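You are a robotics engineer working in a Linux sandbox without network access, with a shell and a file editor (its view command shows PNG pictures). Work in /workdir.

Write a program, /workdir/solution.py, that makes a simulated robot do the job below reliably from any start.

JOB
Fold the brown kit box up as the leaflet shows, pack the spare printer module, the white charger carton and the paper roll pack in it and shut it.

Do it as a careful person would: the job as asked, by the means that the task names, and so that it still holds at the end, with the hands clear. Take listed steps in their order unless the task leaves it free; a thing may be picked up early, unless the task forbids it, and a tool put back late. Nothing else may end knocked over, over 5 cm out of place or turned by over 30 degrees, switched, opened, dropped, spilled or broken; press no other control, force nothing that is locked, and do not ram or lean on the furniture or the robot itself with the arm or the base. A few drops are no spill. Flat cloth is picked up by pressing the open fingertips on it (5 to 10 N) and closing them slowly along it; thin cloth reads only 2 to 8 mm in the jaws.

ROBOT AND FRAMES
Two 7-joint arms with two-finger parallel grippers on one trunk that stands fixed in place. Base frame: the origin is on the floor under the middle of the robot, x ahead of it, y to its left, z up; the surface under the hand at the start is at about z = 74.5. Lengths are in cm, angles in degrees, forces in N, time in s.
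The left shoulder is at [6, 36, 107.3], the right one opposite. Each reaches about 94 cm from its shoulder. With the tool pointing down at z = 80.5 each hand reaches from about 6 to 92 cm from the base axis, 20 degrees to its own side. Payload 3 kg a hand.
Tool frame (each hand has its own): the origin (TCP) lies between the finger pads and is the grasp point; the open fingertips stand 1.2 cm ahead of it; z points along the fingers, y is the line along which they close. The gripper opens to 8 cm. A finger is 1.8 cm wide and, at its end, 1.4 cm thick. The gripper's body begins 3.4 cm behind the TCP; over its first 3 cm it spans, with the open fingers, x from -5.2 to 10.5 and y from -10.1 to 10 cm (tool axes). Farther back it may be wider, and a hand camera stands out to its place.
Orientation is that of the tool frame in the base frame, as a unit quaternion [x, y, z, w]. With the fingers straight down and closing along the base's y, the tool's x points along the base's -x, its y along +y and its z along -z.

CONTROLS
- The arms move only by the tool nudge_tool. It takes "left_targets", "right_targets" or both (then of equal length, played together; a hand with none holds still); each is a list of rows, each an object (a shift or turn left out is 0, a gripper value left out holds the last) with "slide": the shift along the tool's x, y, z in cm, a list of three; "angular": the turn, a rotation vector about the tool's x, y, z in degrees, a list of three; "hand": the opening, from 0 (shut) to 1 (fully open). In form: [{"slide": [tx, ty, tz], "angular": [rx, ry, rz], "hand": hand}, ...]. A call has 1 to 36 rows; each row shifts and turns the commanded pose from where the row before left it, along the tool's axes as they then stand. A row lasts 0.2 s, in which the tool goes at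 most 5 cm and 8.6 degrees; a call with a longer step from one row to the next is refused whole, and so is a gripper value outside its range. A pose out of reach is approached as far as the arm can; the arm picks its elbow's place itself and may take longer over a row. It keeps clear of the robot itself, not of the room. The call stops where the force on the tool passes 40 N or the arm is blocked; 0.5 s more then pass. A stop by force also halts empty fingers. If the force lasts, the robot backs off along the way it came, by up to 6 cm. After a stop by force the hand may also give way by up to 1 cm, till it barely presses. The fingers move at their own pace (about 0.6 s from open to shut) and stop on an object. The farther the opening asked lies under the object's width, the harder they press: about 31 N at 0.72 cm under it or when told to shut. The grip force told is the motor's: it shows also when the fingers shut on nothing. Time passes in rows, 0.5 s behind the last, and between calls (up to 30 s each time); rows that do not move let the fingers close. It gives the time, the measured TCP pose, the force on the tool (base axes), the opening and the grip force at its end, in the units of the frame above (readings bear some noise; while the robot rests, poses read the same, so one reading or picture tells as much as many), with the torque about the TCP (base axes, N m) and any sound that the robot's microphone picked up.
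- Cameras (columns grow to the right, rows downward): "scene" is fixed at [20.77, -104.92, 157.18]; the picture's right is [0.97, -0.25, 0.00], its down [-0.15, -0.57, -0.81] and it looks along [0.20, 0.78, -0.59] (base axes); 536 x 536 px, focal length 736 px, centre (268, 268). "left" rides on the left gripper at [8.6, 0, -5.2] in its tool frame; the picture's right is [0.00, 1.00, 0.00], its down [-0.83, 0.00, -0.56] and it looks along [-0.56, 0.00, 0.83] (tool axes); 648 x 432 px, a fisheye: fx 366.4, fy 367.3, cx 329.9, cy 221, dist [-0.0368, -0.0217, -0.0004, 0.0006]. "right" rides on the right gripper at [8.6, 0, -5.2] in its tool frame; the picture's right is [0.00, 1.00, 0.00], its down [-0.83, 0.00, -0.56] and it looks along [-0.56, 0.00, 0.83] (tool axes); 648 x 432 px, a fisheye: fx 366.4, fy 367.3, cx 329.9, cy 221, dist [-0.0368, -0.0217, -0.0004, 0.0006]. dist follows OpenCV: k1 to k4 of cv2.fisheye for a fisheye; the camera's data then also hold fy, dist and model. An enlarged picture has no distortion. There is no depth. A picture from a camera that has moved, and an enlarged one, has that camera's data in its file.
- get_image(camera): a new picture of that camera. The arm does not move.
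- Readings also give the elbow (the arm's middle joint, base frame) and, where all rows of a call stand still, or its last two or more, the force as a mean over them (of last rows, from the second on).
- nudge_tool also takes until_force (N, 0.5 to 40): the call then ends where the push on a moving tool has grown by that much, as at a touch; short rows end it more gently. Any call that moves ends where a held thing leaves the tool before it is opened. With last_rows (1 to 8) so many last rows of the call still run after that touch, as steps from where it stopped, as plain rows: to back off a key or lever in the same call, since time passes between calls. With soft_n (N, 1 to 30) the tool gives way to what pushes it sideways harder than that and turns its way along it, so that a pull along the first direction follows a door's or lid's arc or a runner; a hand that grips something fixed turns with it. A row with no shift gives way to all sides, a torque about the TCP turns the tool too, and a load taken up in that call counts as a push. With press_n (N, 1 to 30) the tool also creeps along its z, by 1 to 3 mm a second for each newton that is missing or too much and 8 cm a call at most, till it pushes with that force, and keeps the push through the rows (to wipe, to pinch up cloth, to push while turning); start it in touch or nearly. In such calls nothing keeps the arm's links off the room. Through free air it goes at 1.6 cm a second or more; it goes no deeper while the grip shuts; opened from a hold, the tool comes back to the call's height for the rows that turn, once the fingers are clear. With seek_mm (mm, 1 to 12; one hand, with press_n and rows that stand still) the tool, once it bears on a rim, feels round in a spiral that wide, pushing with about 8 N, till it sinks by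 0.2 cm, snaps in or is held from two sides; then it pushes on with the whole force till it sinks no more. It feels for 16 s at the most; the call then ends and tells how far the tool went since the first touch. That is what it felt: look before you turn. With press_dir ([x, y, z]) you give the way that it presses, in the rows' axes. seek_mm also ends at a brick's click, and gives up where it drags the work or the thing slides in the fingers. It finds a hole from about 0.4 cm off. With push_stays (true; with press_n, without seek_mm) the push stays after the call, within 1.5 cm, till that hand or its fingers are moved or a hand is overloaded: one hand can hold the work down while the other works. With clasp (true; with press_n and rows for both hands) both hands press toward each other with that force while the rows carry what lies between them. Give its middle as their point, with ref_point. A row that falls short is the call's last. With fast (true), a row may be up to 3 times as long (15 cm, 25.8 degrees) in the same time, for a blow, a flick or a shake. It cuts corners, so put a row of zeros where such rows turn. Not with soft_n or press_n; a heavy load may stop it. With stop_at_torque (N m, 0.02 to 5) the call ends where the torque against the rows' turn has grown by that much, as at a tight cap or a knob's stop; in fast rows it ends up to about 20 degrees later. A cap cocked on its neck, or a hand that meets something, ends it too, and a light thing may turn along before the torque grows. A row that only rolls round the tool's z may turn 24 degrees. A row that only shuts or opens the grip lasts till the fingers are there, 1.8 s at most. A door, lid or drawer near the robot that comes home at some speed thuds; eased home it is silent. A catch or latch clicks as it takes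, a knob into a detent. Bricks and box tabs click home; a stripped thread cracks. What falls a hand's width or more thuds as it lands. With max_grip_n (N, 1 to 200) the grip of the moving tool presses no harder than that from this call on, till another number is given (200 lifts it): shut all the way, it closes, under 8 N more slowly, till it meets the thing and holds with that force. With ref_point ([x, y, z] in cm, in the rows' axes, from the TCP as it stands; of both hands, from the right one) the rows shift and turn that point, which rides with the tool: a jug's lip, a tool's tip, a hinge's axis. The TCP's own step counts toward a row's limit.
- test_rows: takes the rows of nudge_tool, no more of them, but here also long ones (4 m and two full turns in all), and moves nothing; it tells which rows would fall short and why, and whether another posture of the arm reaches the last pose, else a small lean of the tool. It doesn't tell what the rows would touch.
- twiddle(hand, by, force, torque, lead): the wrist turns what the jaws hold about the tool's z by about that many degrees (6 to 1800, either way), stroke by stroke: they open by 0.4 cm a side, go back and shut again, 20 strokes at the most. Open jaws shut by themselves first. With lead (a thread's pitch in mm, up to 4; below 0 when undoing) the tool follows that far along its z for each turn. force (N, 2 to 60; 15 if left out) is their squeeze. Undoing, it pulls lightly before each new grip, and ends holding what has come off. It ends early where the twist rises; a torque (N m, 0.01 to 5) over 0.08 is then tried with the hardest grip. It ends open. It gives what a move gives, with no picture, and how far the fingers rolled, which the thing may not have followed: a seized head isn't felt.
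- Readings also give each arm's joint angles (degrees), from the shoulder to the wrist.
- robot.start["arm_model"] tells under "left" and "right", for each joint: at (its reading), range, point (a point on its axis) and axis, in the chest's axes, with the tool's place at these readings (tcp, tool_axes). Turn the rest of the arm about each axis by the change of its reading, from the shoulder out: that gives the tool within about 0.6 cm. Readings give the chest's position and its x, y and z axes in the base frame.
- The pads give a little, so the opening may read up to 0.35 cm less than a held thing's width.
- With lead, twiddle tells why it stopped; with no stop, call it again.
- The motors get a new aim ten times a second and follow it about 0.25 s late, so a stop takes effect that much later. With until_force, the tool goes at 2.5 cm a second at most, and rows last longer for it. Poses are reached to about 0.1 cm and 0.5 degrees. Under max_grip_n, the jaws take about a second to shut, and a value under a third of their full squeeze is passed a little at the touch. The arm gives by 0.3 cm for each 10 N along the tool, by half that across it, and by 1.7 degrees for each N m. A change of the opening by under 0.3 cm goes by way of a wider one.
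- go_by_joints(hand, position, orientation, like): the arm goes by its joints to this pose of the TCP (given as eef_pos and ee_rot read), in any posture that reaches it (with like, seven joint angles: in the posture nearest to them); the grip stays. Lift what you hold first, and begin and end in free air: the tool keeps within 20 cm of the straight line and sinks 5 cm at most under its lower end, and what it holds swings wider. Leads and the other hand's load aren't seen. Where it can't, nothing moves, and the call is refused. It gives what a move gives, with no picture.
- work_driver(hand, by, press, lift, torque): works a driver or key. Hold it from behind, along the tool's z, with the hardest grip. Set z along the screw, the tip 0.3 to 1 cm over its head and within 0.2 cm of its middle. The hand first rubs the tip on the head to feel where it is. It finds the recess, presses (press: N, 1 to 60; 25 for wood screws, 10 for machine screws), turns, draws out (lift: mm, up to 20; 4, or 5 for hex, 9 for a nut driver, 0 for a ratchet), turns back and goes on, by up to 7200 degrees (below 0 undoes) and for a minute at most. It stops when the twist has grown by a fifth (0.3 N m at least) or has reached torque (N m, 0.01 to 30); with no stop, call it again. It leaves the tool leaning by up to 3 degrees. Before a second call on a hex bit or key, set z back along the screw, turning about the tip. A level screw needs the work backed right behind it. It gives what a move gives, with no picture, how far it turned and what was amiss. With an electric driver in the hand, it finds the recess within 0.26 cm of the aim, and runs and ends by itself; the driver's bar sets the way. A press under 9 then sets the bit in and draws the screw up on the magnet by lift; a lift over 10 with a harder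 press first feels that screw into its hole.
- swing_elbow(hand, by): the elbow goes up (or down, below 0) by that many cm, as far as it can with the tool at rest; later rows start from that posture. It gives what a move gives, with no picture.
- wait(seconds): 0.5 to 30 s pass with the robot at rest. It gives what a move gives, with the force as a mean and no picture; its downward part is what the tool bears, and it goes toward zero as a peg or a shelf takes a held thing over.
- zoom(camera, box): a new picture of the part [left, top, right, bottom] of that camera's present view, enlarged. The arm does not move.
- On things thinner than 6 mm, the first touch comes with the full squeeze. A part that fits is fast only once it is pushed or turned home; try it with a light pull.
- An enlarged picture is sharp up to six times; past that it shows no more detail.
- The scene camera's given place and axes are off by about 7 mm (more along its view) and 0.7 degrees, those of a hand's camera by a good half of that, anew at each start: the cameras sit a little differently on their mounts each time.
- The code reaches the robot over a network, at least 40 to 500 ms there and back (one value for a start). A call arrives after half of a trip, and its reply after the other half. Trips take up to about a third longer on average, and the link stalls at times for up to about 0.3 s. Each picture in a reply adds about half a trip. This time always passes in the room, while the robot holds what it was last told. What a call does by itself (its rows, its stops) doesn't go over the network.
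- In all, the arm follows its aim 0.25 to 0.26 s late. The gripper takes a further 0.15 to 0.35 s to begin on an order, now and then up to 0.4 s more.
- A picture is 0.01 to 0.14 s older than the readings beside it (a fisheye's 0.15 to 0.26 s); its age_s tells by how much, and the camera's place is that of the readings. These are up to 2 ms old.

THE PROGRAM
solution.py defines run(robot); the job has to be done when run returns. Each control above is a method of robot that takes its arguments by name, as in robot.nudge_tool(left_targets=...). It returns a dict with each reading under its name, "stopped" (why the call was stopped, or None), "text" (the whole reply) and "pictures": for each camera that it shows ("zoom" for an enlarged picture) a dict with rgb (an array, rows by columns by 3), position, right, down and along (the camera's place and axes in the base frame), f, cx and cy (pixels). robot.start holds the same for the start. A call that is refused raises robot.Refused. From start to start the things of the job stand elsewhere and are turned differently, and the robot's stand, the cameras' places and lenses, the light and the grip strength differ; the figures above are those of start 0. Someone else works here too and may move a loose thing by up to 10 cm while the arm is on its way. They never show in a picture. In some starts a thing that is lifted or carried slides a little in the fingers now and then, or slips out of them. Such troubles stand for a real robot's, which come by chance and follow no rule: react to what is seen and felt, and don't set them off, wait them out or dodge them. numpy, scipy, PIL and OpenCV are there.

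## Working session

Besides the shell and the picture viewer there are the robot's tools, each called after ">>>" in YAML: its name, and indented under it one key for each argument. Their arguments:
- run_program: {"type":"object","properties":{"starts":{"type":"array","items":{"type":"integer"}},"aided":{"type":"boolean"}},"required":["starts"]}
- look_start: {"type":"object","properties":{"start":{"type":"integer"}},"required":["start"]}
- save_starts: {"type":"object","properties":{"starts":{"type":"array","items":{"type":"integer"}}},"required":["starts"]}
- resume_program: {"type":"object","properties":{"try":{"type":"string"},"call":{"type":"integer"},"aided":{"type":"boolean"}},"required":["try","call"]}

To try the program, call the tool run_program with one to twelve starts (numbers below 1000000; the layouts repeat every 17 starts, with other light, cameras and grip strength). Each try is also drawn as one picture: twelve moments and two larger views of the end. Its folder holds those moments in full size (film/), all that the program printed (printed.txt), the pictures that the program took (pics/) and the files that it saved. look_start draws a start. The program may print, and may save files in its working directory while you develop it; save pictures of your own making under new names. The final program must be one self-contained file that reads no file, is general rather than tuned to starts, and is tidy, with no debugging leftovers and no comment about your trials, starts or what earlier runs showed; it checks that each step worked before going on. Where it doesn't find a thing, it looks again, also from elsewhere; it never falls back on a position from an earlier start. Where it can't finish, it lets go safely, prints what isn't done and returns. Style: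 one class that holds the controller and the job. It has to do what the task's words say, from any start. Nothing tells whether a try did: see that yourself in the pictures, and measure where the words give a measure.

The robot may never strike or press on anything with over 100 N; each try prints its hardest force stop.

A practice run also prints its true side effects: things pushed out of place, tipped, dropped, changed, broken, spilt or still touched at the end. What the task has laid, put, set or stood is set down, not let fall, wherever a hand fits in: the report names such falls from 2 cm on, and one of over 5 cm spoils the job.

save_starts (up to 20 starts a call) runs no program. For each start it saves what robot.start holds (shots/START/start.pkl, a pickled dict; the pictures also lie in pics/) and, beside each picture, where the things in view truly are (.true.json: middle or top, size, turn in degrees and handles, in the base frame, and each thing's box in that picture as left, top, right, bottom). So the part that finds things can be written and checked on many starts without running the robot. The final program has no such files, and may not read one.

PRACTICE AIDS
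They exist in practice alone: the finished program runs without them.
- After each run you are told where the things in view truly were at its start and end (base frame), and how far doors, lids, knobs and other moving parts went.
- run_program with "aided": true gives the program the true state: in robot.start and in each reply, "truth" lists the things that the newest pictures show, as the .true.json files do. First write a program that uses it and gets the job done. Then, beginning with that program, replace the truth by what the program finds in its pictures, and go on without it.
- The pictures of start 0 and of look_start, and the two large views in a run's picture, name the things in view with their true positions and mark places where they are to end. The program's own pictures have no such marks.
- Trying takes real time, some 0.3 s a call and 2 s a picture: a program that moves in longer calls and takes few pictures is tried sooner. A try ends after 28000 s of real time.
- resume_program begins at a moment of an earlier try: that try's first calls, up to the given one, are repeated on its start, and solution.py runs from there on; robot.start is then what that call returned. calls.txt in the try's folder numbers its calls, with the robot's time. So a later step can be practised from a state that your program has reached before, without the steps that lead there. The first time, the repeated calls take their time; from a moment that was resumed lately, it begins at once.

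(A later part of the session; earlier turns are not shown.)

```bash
        """Tells whether a thing lies in its place in the tray, and notes where it is."""
        wanted = placed((*THINGS[name].place, 0), self.place)
        place = self.find_thing(shot, name, near=wanted, floor=CARD)
        if place is None:
            return False
        self.things[name] = place
        askew = (place[2] - self.place[2] + 90) % 180 - 90
        return np.linalg.norm(place[:2] - wanted[:2]) < .9 and abs(askew) < 10

    def pack(self, name):
        thing = THINGS[name]
        if self.holding:
            self.release_front()
            self.look_at_box()
        self.look_at_thing(name)
        grasp = self.grasps(name)[0]
        self.pick(name, grasp, 6.4)
        tip = (thing.place[0] + thing.off, thing.place[1], CARD + thing.size[2] - thing.depth)
        self.set_down(name, grasp, self.put(pointing_down(-X), TIP, tip))
        self.things[name] = np.array([*placed((*thing.place, 0), self.place)[:2], self.place[2]])
        shot = self.look('left', self.place, 32)
        return self.locate(shot) and self.is_packed(name, shot)

    def shut(self):
        """Swings the lid over, tucks the flap in behind the front wall and presses the lid home."""
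        def on_flap(lid, flap, distance):
            return self.fork(Y, -X, 1, (-2, -7.88, 5.31) + 14.8 * upright(lid) + distance * upright(lid - flap)
                             + CARD / 2 * upright(lid - flap + 90), 27, 4.)

        self.carry('lid')
        if self.folds['back wall'] < 20:
            self.get_under_lid(14.8)
            self.go('right', self.behind_lid(42, 27, 11.8, 35), self.behind_lid(25, 15, 11.8, 45), step=2)
        else:
            position, axes = self.behind_lid(20, 15, 11.8, 45)
            self.fly('right', (position - 3 * self.axes @ Y, axes, 2.4), 24.)
        self.folds.update({'back wall': 40., 'lid': 35.})
        self.release_front()
        self.go('left', self.put(pointing_down(-X), CAMERA_CORNER, (-4, 7.5, 8)),
                (*self.put(pointing_down(Y, Y, 42), CAMERA_CORNER, (-4, 7.65, 7)), 1.6), step=2, rest=1)
        self.touch_down('left', 18)
        self.go('right', *(self.behind_lid(*stage) for stage in (
            (42, 27, 11.8, 35), (60, 36, 11.8, 35), (72, 36, 9, 42), (80, 38, 6.5, 45), (84, 48, 5, 45))), step=1, rest=1)
        self.unpin('left')
        self.shift('left', (0, 7, 3.5))
        self.go('right', self.behind_lid(84, 57, 5, 45), self.behind_lid(86, 65, 5, 45), step=.4, rest=1)
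        position, axes, gap = on_flap(45, 62, 3)
        self.go('left', (position + self.axes @ (0, 6, -1), axes, gap), (position + self.axes @ (0, 2, 0), axes), rest=1)
        self.aim['left'] = self.pose('left')
        self.go('left', *(on_flap(lid, 62, 3) for lid in (38, 31, 23)), step=1, rest=1)
        self.shift('right', (0, -.7, 1.2), step=.6)
        self.go('right', *(self.put(pointing_down(-Y, -Y, 30), BACK_CORNER, (3, y, z))
                           for y, z in ((-9.5, 7.5), (-9.5, 4.2), (-8.02, 4.2))), step=1, rest=1)
        self.go('left', *(on_flap(*stage) for stage in (
            (23, 80, 2.8), (22, 95, 2.6), (21, 106, 2.5), (17, 106, 2.5), (13, 105, 2.5))), step=.3, rest=2)
        rear = self.where('left', TIP - gap / 2 * Y)
        self.go('left', self.fork(Y, -X, -1, rear, 10, gap), self.fork(Y, -X, -1, rear - .8 * UP, -4, gap), swing=4, rest=1)
        self.shift('left', (5.1 - self.where('left', TIP)[2]) * UP, step=.3, until_force=10)
        self.shift('left', 4 * UP, step=.5)
        self.shift('right', -3 * Y, step=.5)
        self.folds.update({'back wall': 88., 'lid': 94., 'flap': 86.})
        self.look_at_box('lid', middle=(0, 3), heading=265., lean=5.)
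        return self.folds['lid'] > 84

    # ------------------------------------------------------------------ the job

    def steps(self):
        """The job in its order: what is to be done, the method, its arguments and the creases that it bends."""
        return [
            ('find the blank', self.survey, (), ()),
            ('clear the work area', self.clear_the_way, (), ()),
            *((f'fold the {side} side', self.fold_side, (side,), (f'{side} side',)) for side in SIDES),
            ('fold the front ears', self.fold_front_ears, (), ('near front ear', 'far front ear')),
            ('fold and lock the front wall', self.fold_front_wall, (), ('front wall',)),
            *((f'fold the {side} back ear', self.fold_back_ear, (side,), (f'{side} back ear',)) for side in SIDES),
            ('fold the back wall', self.fold_back_wall, (), ('back wall', 'lid')),
            ('fold the far wing', self.fold_wing, ('far',), ('far wing',)),
            ('fold the flap', self.fold_flap, (), ('flap',)),
            ('fold the near wing', self.fold_wing, ('near',), ('near wing',)),
            *((f'pack the {name}', self.pack, (name,), ()) for name in THINGS),
            ('shut the lid', self.shut, (), ('back wall', 'lid')),
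        ]

    def attempt(self, what, step, arguments, creases):
        """Does a step till its check is met; after a mishap it lets go and looks at the box anew."""
        for _ in range(4):
            try:
                if step(*arguments):
                    return True
                print(f'{what}: did not take')
            except (RuntimeError, self.robot.Refused) as trouble:
                print(f'{what}: {trouble}')
                self.recover(creases)
        return False

    def recover(self, creases):
        for _ in range(2):
            try:
                self.let_go()
                if self.stations:
                    self.look_at_box(*creases)
                return
            except (RuntimeError, self.robot.Refused) as trouble:
                print(f'while letting go: {trouble}')

    def work(self):
        steps = self.steps()
        while steps and self.attempt(*steps[0]):
            steps.pop(0)
        try:
            self.let_go()
        except (RuntimeError, self.robot.Refused) as trouble:
            print(f'while letting go: {trouble}')
        print(f'Not done: {"; ".join(step[0] for step in steps)}.' if steps else 'The box is folded, packed and shut.')


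def run(robot):
    KitBoxPacker(robot).work()
E
python3 - <<'E'
s=open('/workdir/src/a_head.py').read()
s=s.replace('''WIDEST = 8.
''','''HAND_OUTLINE = np.array([(x, y, -3.4) for x in (-3, 3) for y in (-10.1, 10.1)] + [(10.5, -2, -3.4), (10.5, 2, -3.4)]
                        + [(x, y, -18) for x in (-6, 6) for y in (-6, 6)])
WIDEST = 8.
''')
s=s.replace('''# Pictures are redrawn''','''# The places (x, y, heading) at which both arms can work on the box without meeting each other,
# with the points of the box frame that card or hands reach there on the leaflet's side.
STATIONS = {
    'near side': ((42, -10, -5), [(14.7, 13.5, 0), (14.7, -13.5, 0), (13.5, -25.6, 0)]),
    'walls': ((42, -16, -8), [(26.6, -2.5, 4.7), (26.6, -8.5, 4.7), (24.3, 12, 5.9), (25.4, -12, 7.2), (13.5, -25.6, 0)]),
    'far wing': ((43, -8, -5), [(21.2, -19, 0), (21.2, -25, 0), (10, 8, 0)]),
    'lid': ((50, -2, -5), [(10.5, 8, 0), (11.5, -8, 0), (11.5, -36, 0)]),
}
LEAFLET_SLOPE = .65  # how far its face leans back for each cm of height

# Pictures are redrawn''')
open('/workdir/src/a_head.py','w').write(s)
s=open('/workdir/src/c_see.py').read()
s=s.replace('''        free = (lengths[:, 0] > .003) & (read(shot.classes, outer) != UNSEEN)
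        for distance in (.2, .5, .9):
            free &= read(covered, outer + distance * normals) == 0
''','''        free = lengths[:, 0] > .003
        for distance in (.2, .5, .9):
            free &= read(covered, outer + distance * normals) == 0
        for distance in (-.9, .9):
            free &= np.isin(read(shot.classes, outer + distance * normals), (MAT, BROWN))
''')
s=s.replace('''    def locate(self, shot, *unsure, anywhere=False):''','''    def locate(self, shot, *unsure):''')
s=s.replace('''        for search in (True,) if anywhere else (False, True):
            headings = np.arange(-90, 90, 3) if anywhere else self.place[2] + np.arange(-30, 31, 3)
            place = self.search_box(shot, headings) if search else self.place
''','''        for search in (False, True):
            place = self.search_box(shot, self.place[2] + np.arange(-45, 46, 3)) if search else self.place
''').replace("if share > .55:","if share > .7:").replace("-misfit(place) > .6 *","-misfit(place) > .45 *")
open('/workdir/src/c_see.py','w').write(s)
E
cat > src/dev.py <<'E'


import json, pickle, base64, time
np.set_printoptions(suppress=True, precision=2, linewidth=200)
class Spy:
    def __init__(s, robot): s.r=robot; s.start=robot.start; s.Refused=robot.Refused; s.n=OFFSET; s.truth={}; s.see(robot.start); s.log=open('log.txt','w'); s.owner=None
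    def see(s, r):
        for t in r.get('truth',[]): s.truth[t['name']]=t
    def angles(s): return ' '.join(f"{''.join(w[0] for w in k[14:].split())}={t['now']:.0f}" for k,t in sorted(s.truth.items()) if 'now' in t and abs(t['now'])>.5)
    def __getattr__(s, name):
        def call(**kw):
            import sys
            r=getattr(s.r,name)(**kw); s.n+=1; s.see(r); o=s.owner
            f=sys._getframe(); names=[]
            while f and len(names)<3:
                if f.f_code.co_name not in ('call','move','go','shift','stay','fly','travel'): names.append(f'{f.f_code.co_name}:{f.f_lineno}')
                f=f.f_back
            line=f"#{s.n} {r.get('time',0):.0f} {'<'.join(names[:2])} "
            if name=='nudge_tool':
                for h in HANDS:
                    if h+'_targets' in kw: line+=f"{h[0]}{o.axes.T@(r[h+'_eef_pos']-placed((0,0,0),o.place))} F{np.round(o.axes.T@r.get(h+'_mean force',r[h+'_force']),1)} o{r[h+'_opening']} "
                b=s.truth.get('brown kit box')
                if b: line+=f"box{np.round(o.axes.T@(b['centre']-placed((0,0,0),o.place)),1)} {(b['yaw']-o.place[2])%360-180:.0f} "
                line+=s.angles()+(' STOP '+r['stopped'][:150] if r['stopped'] else '')
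                line+=''.join(' !!'+l[:160] for l in r['text'].split('\n') if 'out of reach' in l or 'heard' in l)
            s.log.write(line+'\n'); s.log.flush()
            return r
        return call
class Dev(KitBoxPacker):
    KEYS=('mounts','place','folds','things','leaflet','stations','holding','clicks','aim')
    def attempt(self, what, step, arguments, creases):
        pickle.dump(({k:getattr(self,k) for k in self.KEYS},what),open(f'state_{self.robot.n}.pkl','wb'))
        self.robot.log.write(f'== {what} at {self.robot.n}\n')
        if STOP and what.startswith(STOP): return False
        ok=super().attempt(what, step, arguments, creases)
        b=self.robot.truth.get('brown kit box')
        e=np.array([*(self.place[:2]-b['centre'][:2]),(self.place[2]-b['yaw'])%360-180]) if b else self.place
        line=f"#{self.robot.n} {what[5:]} {'' if ok else 'FAILED'} {e} "+' '.join(f'{self.folds[c]:.0f}' for c in creases)
        self.robot.log.write('   '+line+' | '+self.robot.angles()+'\n')
        if what.startswith('find'): self.robot.log.write(f'   {self.mounts} {self.leaflet} {self.stations}\n')
        if VERBOSE or not ok: print(line)
        return ok
    def locate(self, shot, *unsure):
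        ok=super().locate(shot,*unsure)
        self.robot.log.write(f"   locate {ok} {self.place} share {self.fit_box([shot],self.place,self.folds)[3]:.2f} "+' '.join(f"{''.join(w[0] for w in k.split())}={v:.0f}" for k,v in self.folds.items() if v)+'\n')
        return ok
    def find_thing(self, shot, name, **kw):
        p=super().find_thing(shot,name,**kw); t=[t for k,t in self.robot.truth.items() if name in k]
        self.robot.log.write(f"   find {name} {p} true {[(x['centre'],x['yaw'],x['tilt']) for x in t]}\n")
        return p
    def steps(self):
        steps=super().steps()
        while FIRST and steps[0][0]!=FIRST: steps.pop(0)
        return steps
def run(robot):
    global FIRST
    spy=Spy(robot); job=spy.owner=Dev(spy); FIRST=None
    if STATE:
        state,FIRST=pickle.loads(base64.b64decode(STATE)); job.__dict__.update(state)
    job.work()
E
cat > mk.sh <<'E'
#!/bin/bash
# ./mk.sh final | ./mk.sh [run call] ; env STOP, V
cd /workdir; cat src/a_head.py src/b_ctl.py src/c_see.py src/d_job.py > solution.py
if [ "$1" != final ]; then
  if [ -n "$1" ]; then S=$(base64 -w0 runs/$1/state_$2.pkl); else S=""; fi
  echo "STATE='$S'; OFFSET=${2:-0}; STOP='$STOP'; VERBOSE=${V:-0}" >> solution.py; cat src/dev.py >> solution.py
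fi
python3 -c "import ast;ast.parse(open('solution.py').read())"
E
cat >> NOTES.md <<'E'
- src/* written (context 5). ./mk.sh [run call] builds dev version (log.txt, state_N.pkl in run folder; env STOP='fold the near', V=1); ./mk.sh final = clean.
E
V=1 ./mk.sh; wc -l solution.py; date
```

```text
1264 solution.py
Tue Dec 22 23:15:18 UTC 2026
```

>>> run_program:
  starts: [12]
  aided: true

```text
start 12: the program ran to its end; ended at 150 s after 78 calls; force stops 4, the hardest at 40 N; side effects: none; picture: runs/057_start12/film.png
truly, at the start (base frame, cm): brown kit box middle [44.4, -19.6, 74.6], turned -159.0 degrees; spare printer module middle [49.7, 20.7, 76.1], turned -163.0 degrees; brown kit box inside top [44.5, -19.8, 74.8], turned -159.0 degrees; white charger carton middle [46.7, 6.9, 75.9], turned 42.0 degrees; paper roll pack middle [33.2, 6.4, 76.0], turned -97.0 degrees; brown kit box left back ear middle [59.6, -24.9, 74.6], turned to 0.0 degrees (shut 90.0, open 0.0); brown kit box back wall middle [48.3, -29.4, 74.6], turned to -0.0 degrees (shut 90.0, open 0.0); brown kit box left lid wing middle [62.4, -34.9, 74.6], turned to 0.0 degrees (shut 90.0, open 0.0); brown kit box left side middle [55.8, -15.2, 74.6], turned to 0.0 degrees (shut 90.0, open 0.0); brown kit box lid middle [51.9, -38.7, 74.6], turned to 0.0 degrees (shut 90.0, open 0.0); leaflet middle [76.0, -12.1, 87.8], turned -71.0 degrees; brown kit box lid flap middle [55.3, -47.5, 74.6], turned to 0.0 degrees (shut 90.0, open 0.0); brown kit box right back ear middle [36.9, -33.8, 74.6], turned to 0.0 degrees (shut 90.0, open 0.0); brown kit box left front ear middle [52.0, -5.4, 74.6], turned to -0.0 degrees (shut 90.0, open 0.0); brown kit box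 right lid wing middle [41.6, -43.0, 74.6], turned to 0.0 degrees (shut 90.0, open 0.0); brown kit box inner wall middle [38.5, -4.6, 74.6], turned to -0.0 degrees (shut 90.0, open 0.0)
truly, at the end (base frame, cm): brown kit box middle [43.0, -18.6, 74.6], turned -159.0 degrees; spare printer module middle [49.7, 20.7, 76.1], turned -163.0 degrees; brown kit box inside top [43.1, -18.7, 74.8], turned -159.0 degrees; white charger carton middle [59.9, 18.8, 75.9], turned 0.0 degrees; paper roll pack middle [33.2, 17.1, 76.0], turned -89.0 degrees; brown kit box right lid wing middle [40.1, -42.0, 74.7], turned to 0.1 degrees (shut 90.0, open 0.0); brown kit box lid flap middle [53.9, -46.5, 74.6], turned to 0.0 degrees (shut 90.0, open 0.0); brown kit box lid middle [50.4, -37.6, 74.7], turned to -0.0 degrees (shut 90.0, open 0.0); brown kit box right back ear middle [35.4, -32.7, 74.7], turned to 0.3 degrees (shut 90.0, open 0.0); brown kit box back wall middle [46.8, -28.4, 74.7], turned to 0.0 degrees (shut 90.0, open 0.0); brown kit box left lid wing middle [60.9, -33.9, 74.7], turned to 0.1 degrees (shut 90.0, open 0.0); long card divider middle [44.8, -75.5, 77.0], turned 0.0 degrees; brown kit box right side middle [31.6, -23.0, 74.7], turned to 0.2 degrees (shut 90.0, open 0.0); brown kit box left back ear middle [58.2, -23.9, 74.7], turned to 0.3 degrees (shut 90.0, open 0.0); short card divider middle [44.8, -80.0, 77.0], turned 0.0 degrees; divider holder middle [44.8, -80.0, 75.4], turned -90.0 degrees
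truly, parts that move: brown kit box left back ear turns from 90 (shut) to 0 (open) degrees: 0 at the start, 0 to 0.3 on the way, 0.3 at the end; brown kit box back wall turns from 90 (shut) to 0 (open) degrees: -0 at the start, -0 to -0 on the way, 0 at the end; brown kit box left lid wing turns from 90 (shut) to 0 (open) degrees: 0 at the start, 0 to 0.1 on the way, 0.1 at the end; brown kit box left side turns from 90 (shut) to 0 (open) degrees: 0 at the start, 0 to 0.3 on the way, 0.3 at the end; brown kit box lid turns from 90 (shut) to 0 (open) degrees: 0 at the start, 0 to 0 on the way, -0 at the end; brown kit box lid flap turns from 90 (shut) to 0 (open) degrees: 0 at the start, 0 to 0 on the way, 0 at the end; brown kit box right back ear turns from 90 (shut) to 0 (open) degrees: 0 at the start, 0 to 0.3 on the way, 0.3 at the end; brown kit box left front ear turns from 90 (shut) to 0 (open) degrees: -0 at the start, -0 to 0.2 on the way, 0.2 at the end
#11 the blank  [-0.    0.04  0.32] 
#41  the work area  [-0.    0.04  0.32] 
fold the near side: stopped in row 5 (right hand): the force on the tool passed its limit at 40 N (the readings are from after the stop); the commanded pose is now the measured one
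fold the near side: stopped in row 9 (right hand): the force on the tool passed its limit at 40 N (the readings are from after the stop); the commanded pose is now the measured one
fold the near side: stopped in row 6 (right hand): the force on the tool passed its limit at 40 N (the readings are from after the stop); the commanded pose is now the measured one
fold the near side: stopped in row 3 (right hand): the force on the tool passed its limit at 40 N (the readings are from after the stop); the commanded pose is now the measured one
#77 the near side FAILED [0.11 0.07 0.13] 1
Not done: fold the near side; fold the far side; fold the front ears; fold and lock the front wall; fold the near back ear; fold the far back ear; fold the back wall; fold the far wing; fold the flap; fold the near wing; pack the printer module; pack the charger carton; pack the paper roll pack; shut the lid.
```

```bash
cd /workdir && ls && wc -l src/*.py && cat mk.sh
```

```text
base.py
exp_ears.py
exp_sides.py
kin.py
last.sh
main.py
maps.py
mk.sh
ortho.py
pics
runs
shots
solution.py
src
start0
steps.py
steps_ok_055.py
t_col.py
t_see.py
  166 src/a_head.py
  152 src/b_ctl.py
  265 src/c_see.py
  620 src/d_job.py
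   60 src/dev.py
 1263 total
#!/bin/bash
# ./mk.sh final | ./mk.sh [run call] ; env STOP, V
cd /workdir; cat src/a_head.py src/b_ctl.py src/c_see.py src/d_job.py > solution.py
if [ "$1" != final ]; then
  if [ -n "$1" ]; then S=$(base64 -w0 runs/$1/state_$2.pkl); else S=""; fi
  echo "STATE='$S'; OFFSET=${2:-0}; STOP='$STOP'; VERBOSE=${V:-0}" >> solution.py; cat src/dev.py >> solution.py
fi
python3 -c "import ast;ast.parse(open('solution.py').read())"
```

```bash
cd /workdir && ls runs | tail -5; ls runs/057_start12; cat runs/057_start12/log.txt | tail -60 | cut -c1-260
```

```text
056_start11
056_start12
056_start2
056_start3
057_start12
calls.txt
film
film.png
log.txt
pics
printed.txt
solution.py
state_0.pkl
state_11.pkl
state_41.pkl
   find charger carton [46.51  6.95 42.01] true [([46.7, 6.9, 75.9], 42.0, 0)]
#30 58 pick:705<clear_the_way:762 l[11.49 23.99  5.64] F[-0.   0.2 -0.5] o6.11 box[-0.  -0.   0.1] -0 
#31 59 pick:705<clear_the_way:762 l[11.64 23.84  4.98] F[0.3 0.2 0.7] o6.11 box[-0.  -0.   0.1] -0 
#32 60 pick:706<clear_the_way:762 l[11.64 23.87  2.44] F[ 0.2  0.3 -1. ] o6.11 box[-0.  -0.   0.1] -0 
#33 63 grip:255<pick:708 l[11.65 23.84  2.47] F[-0.3  0.2  1.1] o4.45 box[-0.  -0.   0.1] -0 
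#34 64 pick:711<clear_the_way:762 l[11.6  23.83  6.39] F[ 0.6  1.  -1.3] o4.45 box[-0.  -0.   0.1] -0 
#35 67 set_down:718<clear_the_way:764 l[28.77 30.24  6.39] F[ 0.4 -0.3 -0.5] o4.45 box[-0.  -0.   0.1] -0 
#36 68 set_down:721<clear_the_way:764 l[28.49 30.21  6.23] F[-0.8 -0.5 -0.4] o4.45 box[-0.  -0.   0.1] -0 
#37 71 set_down:722<clear_the_way:764 l[28.32 30.12  2.49] F[0.7 0.2 0.4] o4.45 box[-0.  -0.   0.1] -0  STOP stopped in row 15 (left hand): the force on the tool changed by as much as was asked; the commanded pose now lies on the row's line, as far along as t
#38 73 grip:255<set_down:723 l[28.32 30.12  2.49] F[0.1 0.  0. ] o5.06 box[-0.  -0.   0.1] -0 
#39 75 set_down:724<clear_the_way:764 l[28.33 30.17  9.39] F[-0.5 -0.4  0.2] o5.06 box[-0.  -0.   0.1] -0 
#40 78 look:596<look_for_things:647 l[10.88 31.63 37.95] F[-0.7  0.4  0.4] o7.96 r[-10.66 -26.37  26.04] F[-0.2  0.   0. ] o7.98 box[-0.  -0.   0.1] -0 
#41 0 shoot:323<look:597 
   find charger carton [ 59.83  18.78 180.35] true [([59.9, 18.8, 75.9], 0.0, 0)]
   find paper roll pack [ 33.24  17.14 179.54] true [([33.2, 17.1, 76.0], -89.0, 0)]
   find printer module [49.91 20.54 16.57] true [([49.7, 20.7, 76.1], -163.0, 0)]
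   #41  the work area  [-0.    0.04  0.32]  | 
== fold the near side at 41
#42 82 pin:297<drag:775 r[ 3.01 -3.14  3.02] F[ 0.1 -0.  -0.2] o7.98 box[-0.  -0.   0.1] -0 
#43 82 pin:297<drag:775 r[ 3.16 -3.01  2.44] F[-0.7  0.7 -0.4] o7.98 box[-0.  -0.   0.1] -0 
#44 84 touch_down:301<pin:298 r[ 3.16 -2.97  1.53] F[-0.1 -0.4 -0.1] o7.98 box[-0.  -0.   0.1] -0  STOP stopped in row 4 (right hand): the force on the tool changed by as much as was asked; the commanded pose now lies on the row's line, as far along as t
#45 86 touch_down:303<pin:298 r[ 3.16 -2.97  1.51] F[-4.1 -0.  11.7] o7.97 box[-0.  -0.   0.1] -0 
#46 87 drag:779<fold_side:833 r[ 1.33 -1.88  1.54] F[0.7 0.6 0.4] o7.97 box[-0.3  0.1  0.1] -0  STOP stopped in row 5 (right hand): the force on the tool passed its limit at 40 N (the readings are from after the stop); the commanded pose is now the me
#47 89 unpin:307<let_go:316 r[ 1.4  -1.87  2.39] F[-0.8 -0.7 -0.4] o7.98 box[-0.3  0.1  0.1] -0 
#48 92 let_go:317<recover:1184 l[17.68 46.31 26.13] F[-0.5 -0.3 -0.3] o7.96 r[-10.8  -26.56  26.02] F[-0.4 -0.4 -0.1] o7.98 box[-0.3  0.1  0.1] -0 
#49 95 look:596<look_at_box:603 l[17.67 46.31 25.85] F[0.2 0.  0.2] o7.96 r[ 1.95 -7.57 29.08] F[0.3 0.7 0.3] o7.98 box[-0.3  0.1  0.1] -0 
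#50 0 shoot:323<look:597 
   locate True [ 44.16 -19.45  21.3 ] share 1.00 ns=0
#51 99 pin:297<drag:775 r[ 3.06 -2.59  3.39] F[0.5 0.1 0.2] o7.98 box[-0.1 -0.1  0.1] -0 
#52 100 pin:297<drag:775 r[ 3.08 -3.18  2.24] F[0.1 1.3 0.1] o7.98 box[-0.1 -0.1  0.1] -0 
#53 101 touch_down:301<pin:298 r[ 3.03 -3.23  1.53] F[-0.3  0.2  0.8] o7.98 box[-0.1 -0.1  0.1] -0  STOP stopped in row 4 (right hand): the force on the tool changed by as much as was asked; the commanded pose now lies on the row's line, as far along as t
#54 103 touch_down:303<pin:298 r[ 3.04 -3.23  1.51] F[-3.9  0.1 11.2] o7.97 box[-0.1 -0.1  0.1] -0 
#55 105 drag:779<fold_side:833 r[1.77 0.42 1.54] F[0.6 1.5 0.4] o7.98 box[-0.3  0.8  0.1] -0  STOP stopped in row 9 (right hand): the force on the tool passed its limit at 40 N (the readings are from after the stop); the commanded pose is now the me
#56 106 unpin:307<let_go:316 r[1.86 0.39 2.38] F[-1.3  0.1  0. ] o7.98 box[-0.3  0.8  0.1] -0 
#57 110 let_go:317<recover:1184 l[17.81 46.08 26.05] F[-0.2 -0.3  0.3] o7.96 r[-10.7  -26.83  25.93] F[-0.3 -0.6  0.1] o7.98 box[-0.3  0.8  0.1] -0 
#58 113 look:596<look_at_box:603 l[17.82 46.21 25.95] F[ 0.1 -0.1  0. ] o7.96 r[ 2.01 -7.59 29.03] F[0.1 0.3 0.3] o7.98 box[-0.3  0.8  0.1] -0 
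#59 0 shoot:323<look:597 
   locate True [ 43.64 -18.76  21.14] share 1.00 ns=0
#60 117 pin:297<drag:775 r[ 3.13 -2.81  3.29] F[-0.3  0.3  0.5] o7.98 box[-0.  -0.   0.1] -0 
#61 118 pin:297<drag:775 r[ 3.13 -3.03  2.32] F[-0.5 -0.  -0.1] o7.98 box[-0.  -0.   0.1] -0 
#62 119 touch_down:301<pin:298 r[ 3.11 -3.15  1.54] F[-0.  -0.6  0.6] o7.98 box[-0.  -0.   0.1] -0  STOP stopped in row 4 (right hand): the force on the tool changed by as much as was asked; the commanded pose now lies on the row's line, as far along as t
#63 121 touch_down:303<pin:298 r[ 3.12 -3.16  1.53] F[-3.7  0.1 11.6] o7.97 box[-0.  -0.   0.1] -0 
#64 122 drag:779<fold_side:833 r[ 2.   -1.29  1.53] F[-0.1  0.   0.7] o7.98 box[-0.3  0.3  0.1] -0  STOP stopped in row 6 (right hand): the force on the tool passed its limit at 40 N (the readings are from after the stop); the commanded pose is now the me
#65 124 unpin:307<let_go:316 r[ 1.98 -1.37  2.33] F[-0.6  0.1  0.2] o7.98 box[-0.3  0.3  0.1] -0 
#66 127 let_go:317<recover:1184 l[17.99 45.36 25.95] F[-0.4 -0.2 -0. ] o7.96 r[-10.25 -27.38  25.95] F[-0.6 -0.6 -0.3] o7.98 box[-0.3  0.3  0.1] -0 
#67 130 look:596<look_at_box:603 l[17.93 45.35 25.96] F[ 0.1 -0.1  0.2] o7.96 r[ 1.9  -7.71 29.17] F[0.3 0.5 0.4] o7.98 box[-0.3  0.3  0.1] -0 
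#68 0 shoot:323<look:597 
   locate True [ 43.33 -18.58  21.14] share 1.00 ns=1
#69 134 pin:297<drag:775 r[ 2.86 -3.08  2.95] F[-0.2  0.3  0.3] o7.98 box[-0.  -0.   0.1] -0 
#70 135 pin:297<drag:775 r[ 3.09 -2.97  2.44] F[ 0.2  0.2 -0.2] o7.98 box[-0.  -0.   0.1] -0 
#71 136 touch_down:301<pin:298 r[ 3.12 -3.    1.52] F[ 0.1 -0.6  0.7] o7.98 box[-0.  -0.   0.1] -0  STOP stopped in row 4 (right hand): the force on the tool changed by as much as was asked; the commanded pose now lies on the row's line, as far along as t
#72 138 touch_down:303<pin:298 r[ 3.12 -2.99  1.51] F[-4.1 -0.1 11.3] o7.98 box[-0.  -0.   0.1] -0 
#73 139 drag:779<fold_side:833 r[ 2.38 -2.61  1.54] F[-0.2  1.1 -0.7] o7.98 box[-0.3  0.1  0.1] -0  STOP stopped in row 3 (right hand): the force on the tool passed its limit at 40 N (the readings are from after the stop); the commanded pose is now the me
#74 140 unpin:307<let_go:316 r[ 2.39 -2.61  2.44] F[-0.8 -0.   0.2] o7.98 box[-0.3  0.1  0.1] -0 
#75 144 let_go:317<recover:1184 l[18.13 45.07 25.96] F[ 0.1 -0.2 -0. ] o7.96 r[ -9.92 -27.58  25.69] F[-0.4 -0.9 -0.1] o7.98 box[-0.3  0.1  0.1] -0 
#76 147 look:596<look_at_box:603 l[18.07 45.08 26.06] F[0.3 0.1 0. ] o7.96 r[ 1.92 -7.78 29.37] F[-0.1  0.7  0.2] o7.98 box[-0.3  0.1  0.1] -0 
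#77 0 shoot:323<look:597 
   locate True [ 43.11 -18.53  21.13] share 1.00 ns=1
   #77 the near side FAILED [0.11 0.07 0.13] 1 | 
#78 150 let_go:317<work:1196 l[18.38 44.92 26.06] F[-0.2  0.1 -0.1] o7.96 r[ -9.99 -27.92  25.78] F[-0.3 -0.5  0.1] o7.98 box[-0.1 -0.   0.1] -0 
```

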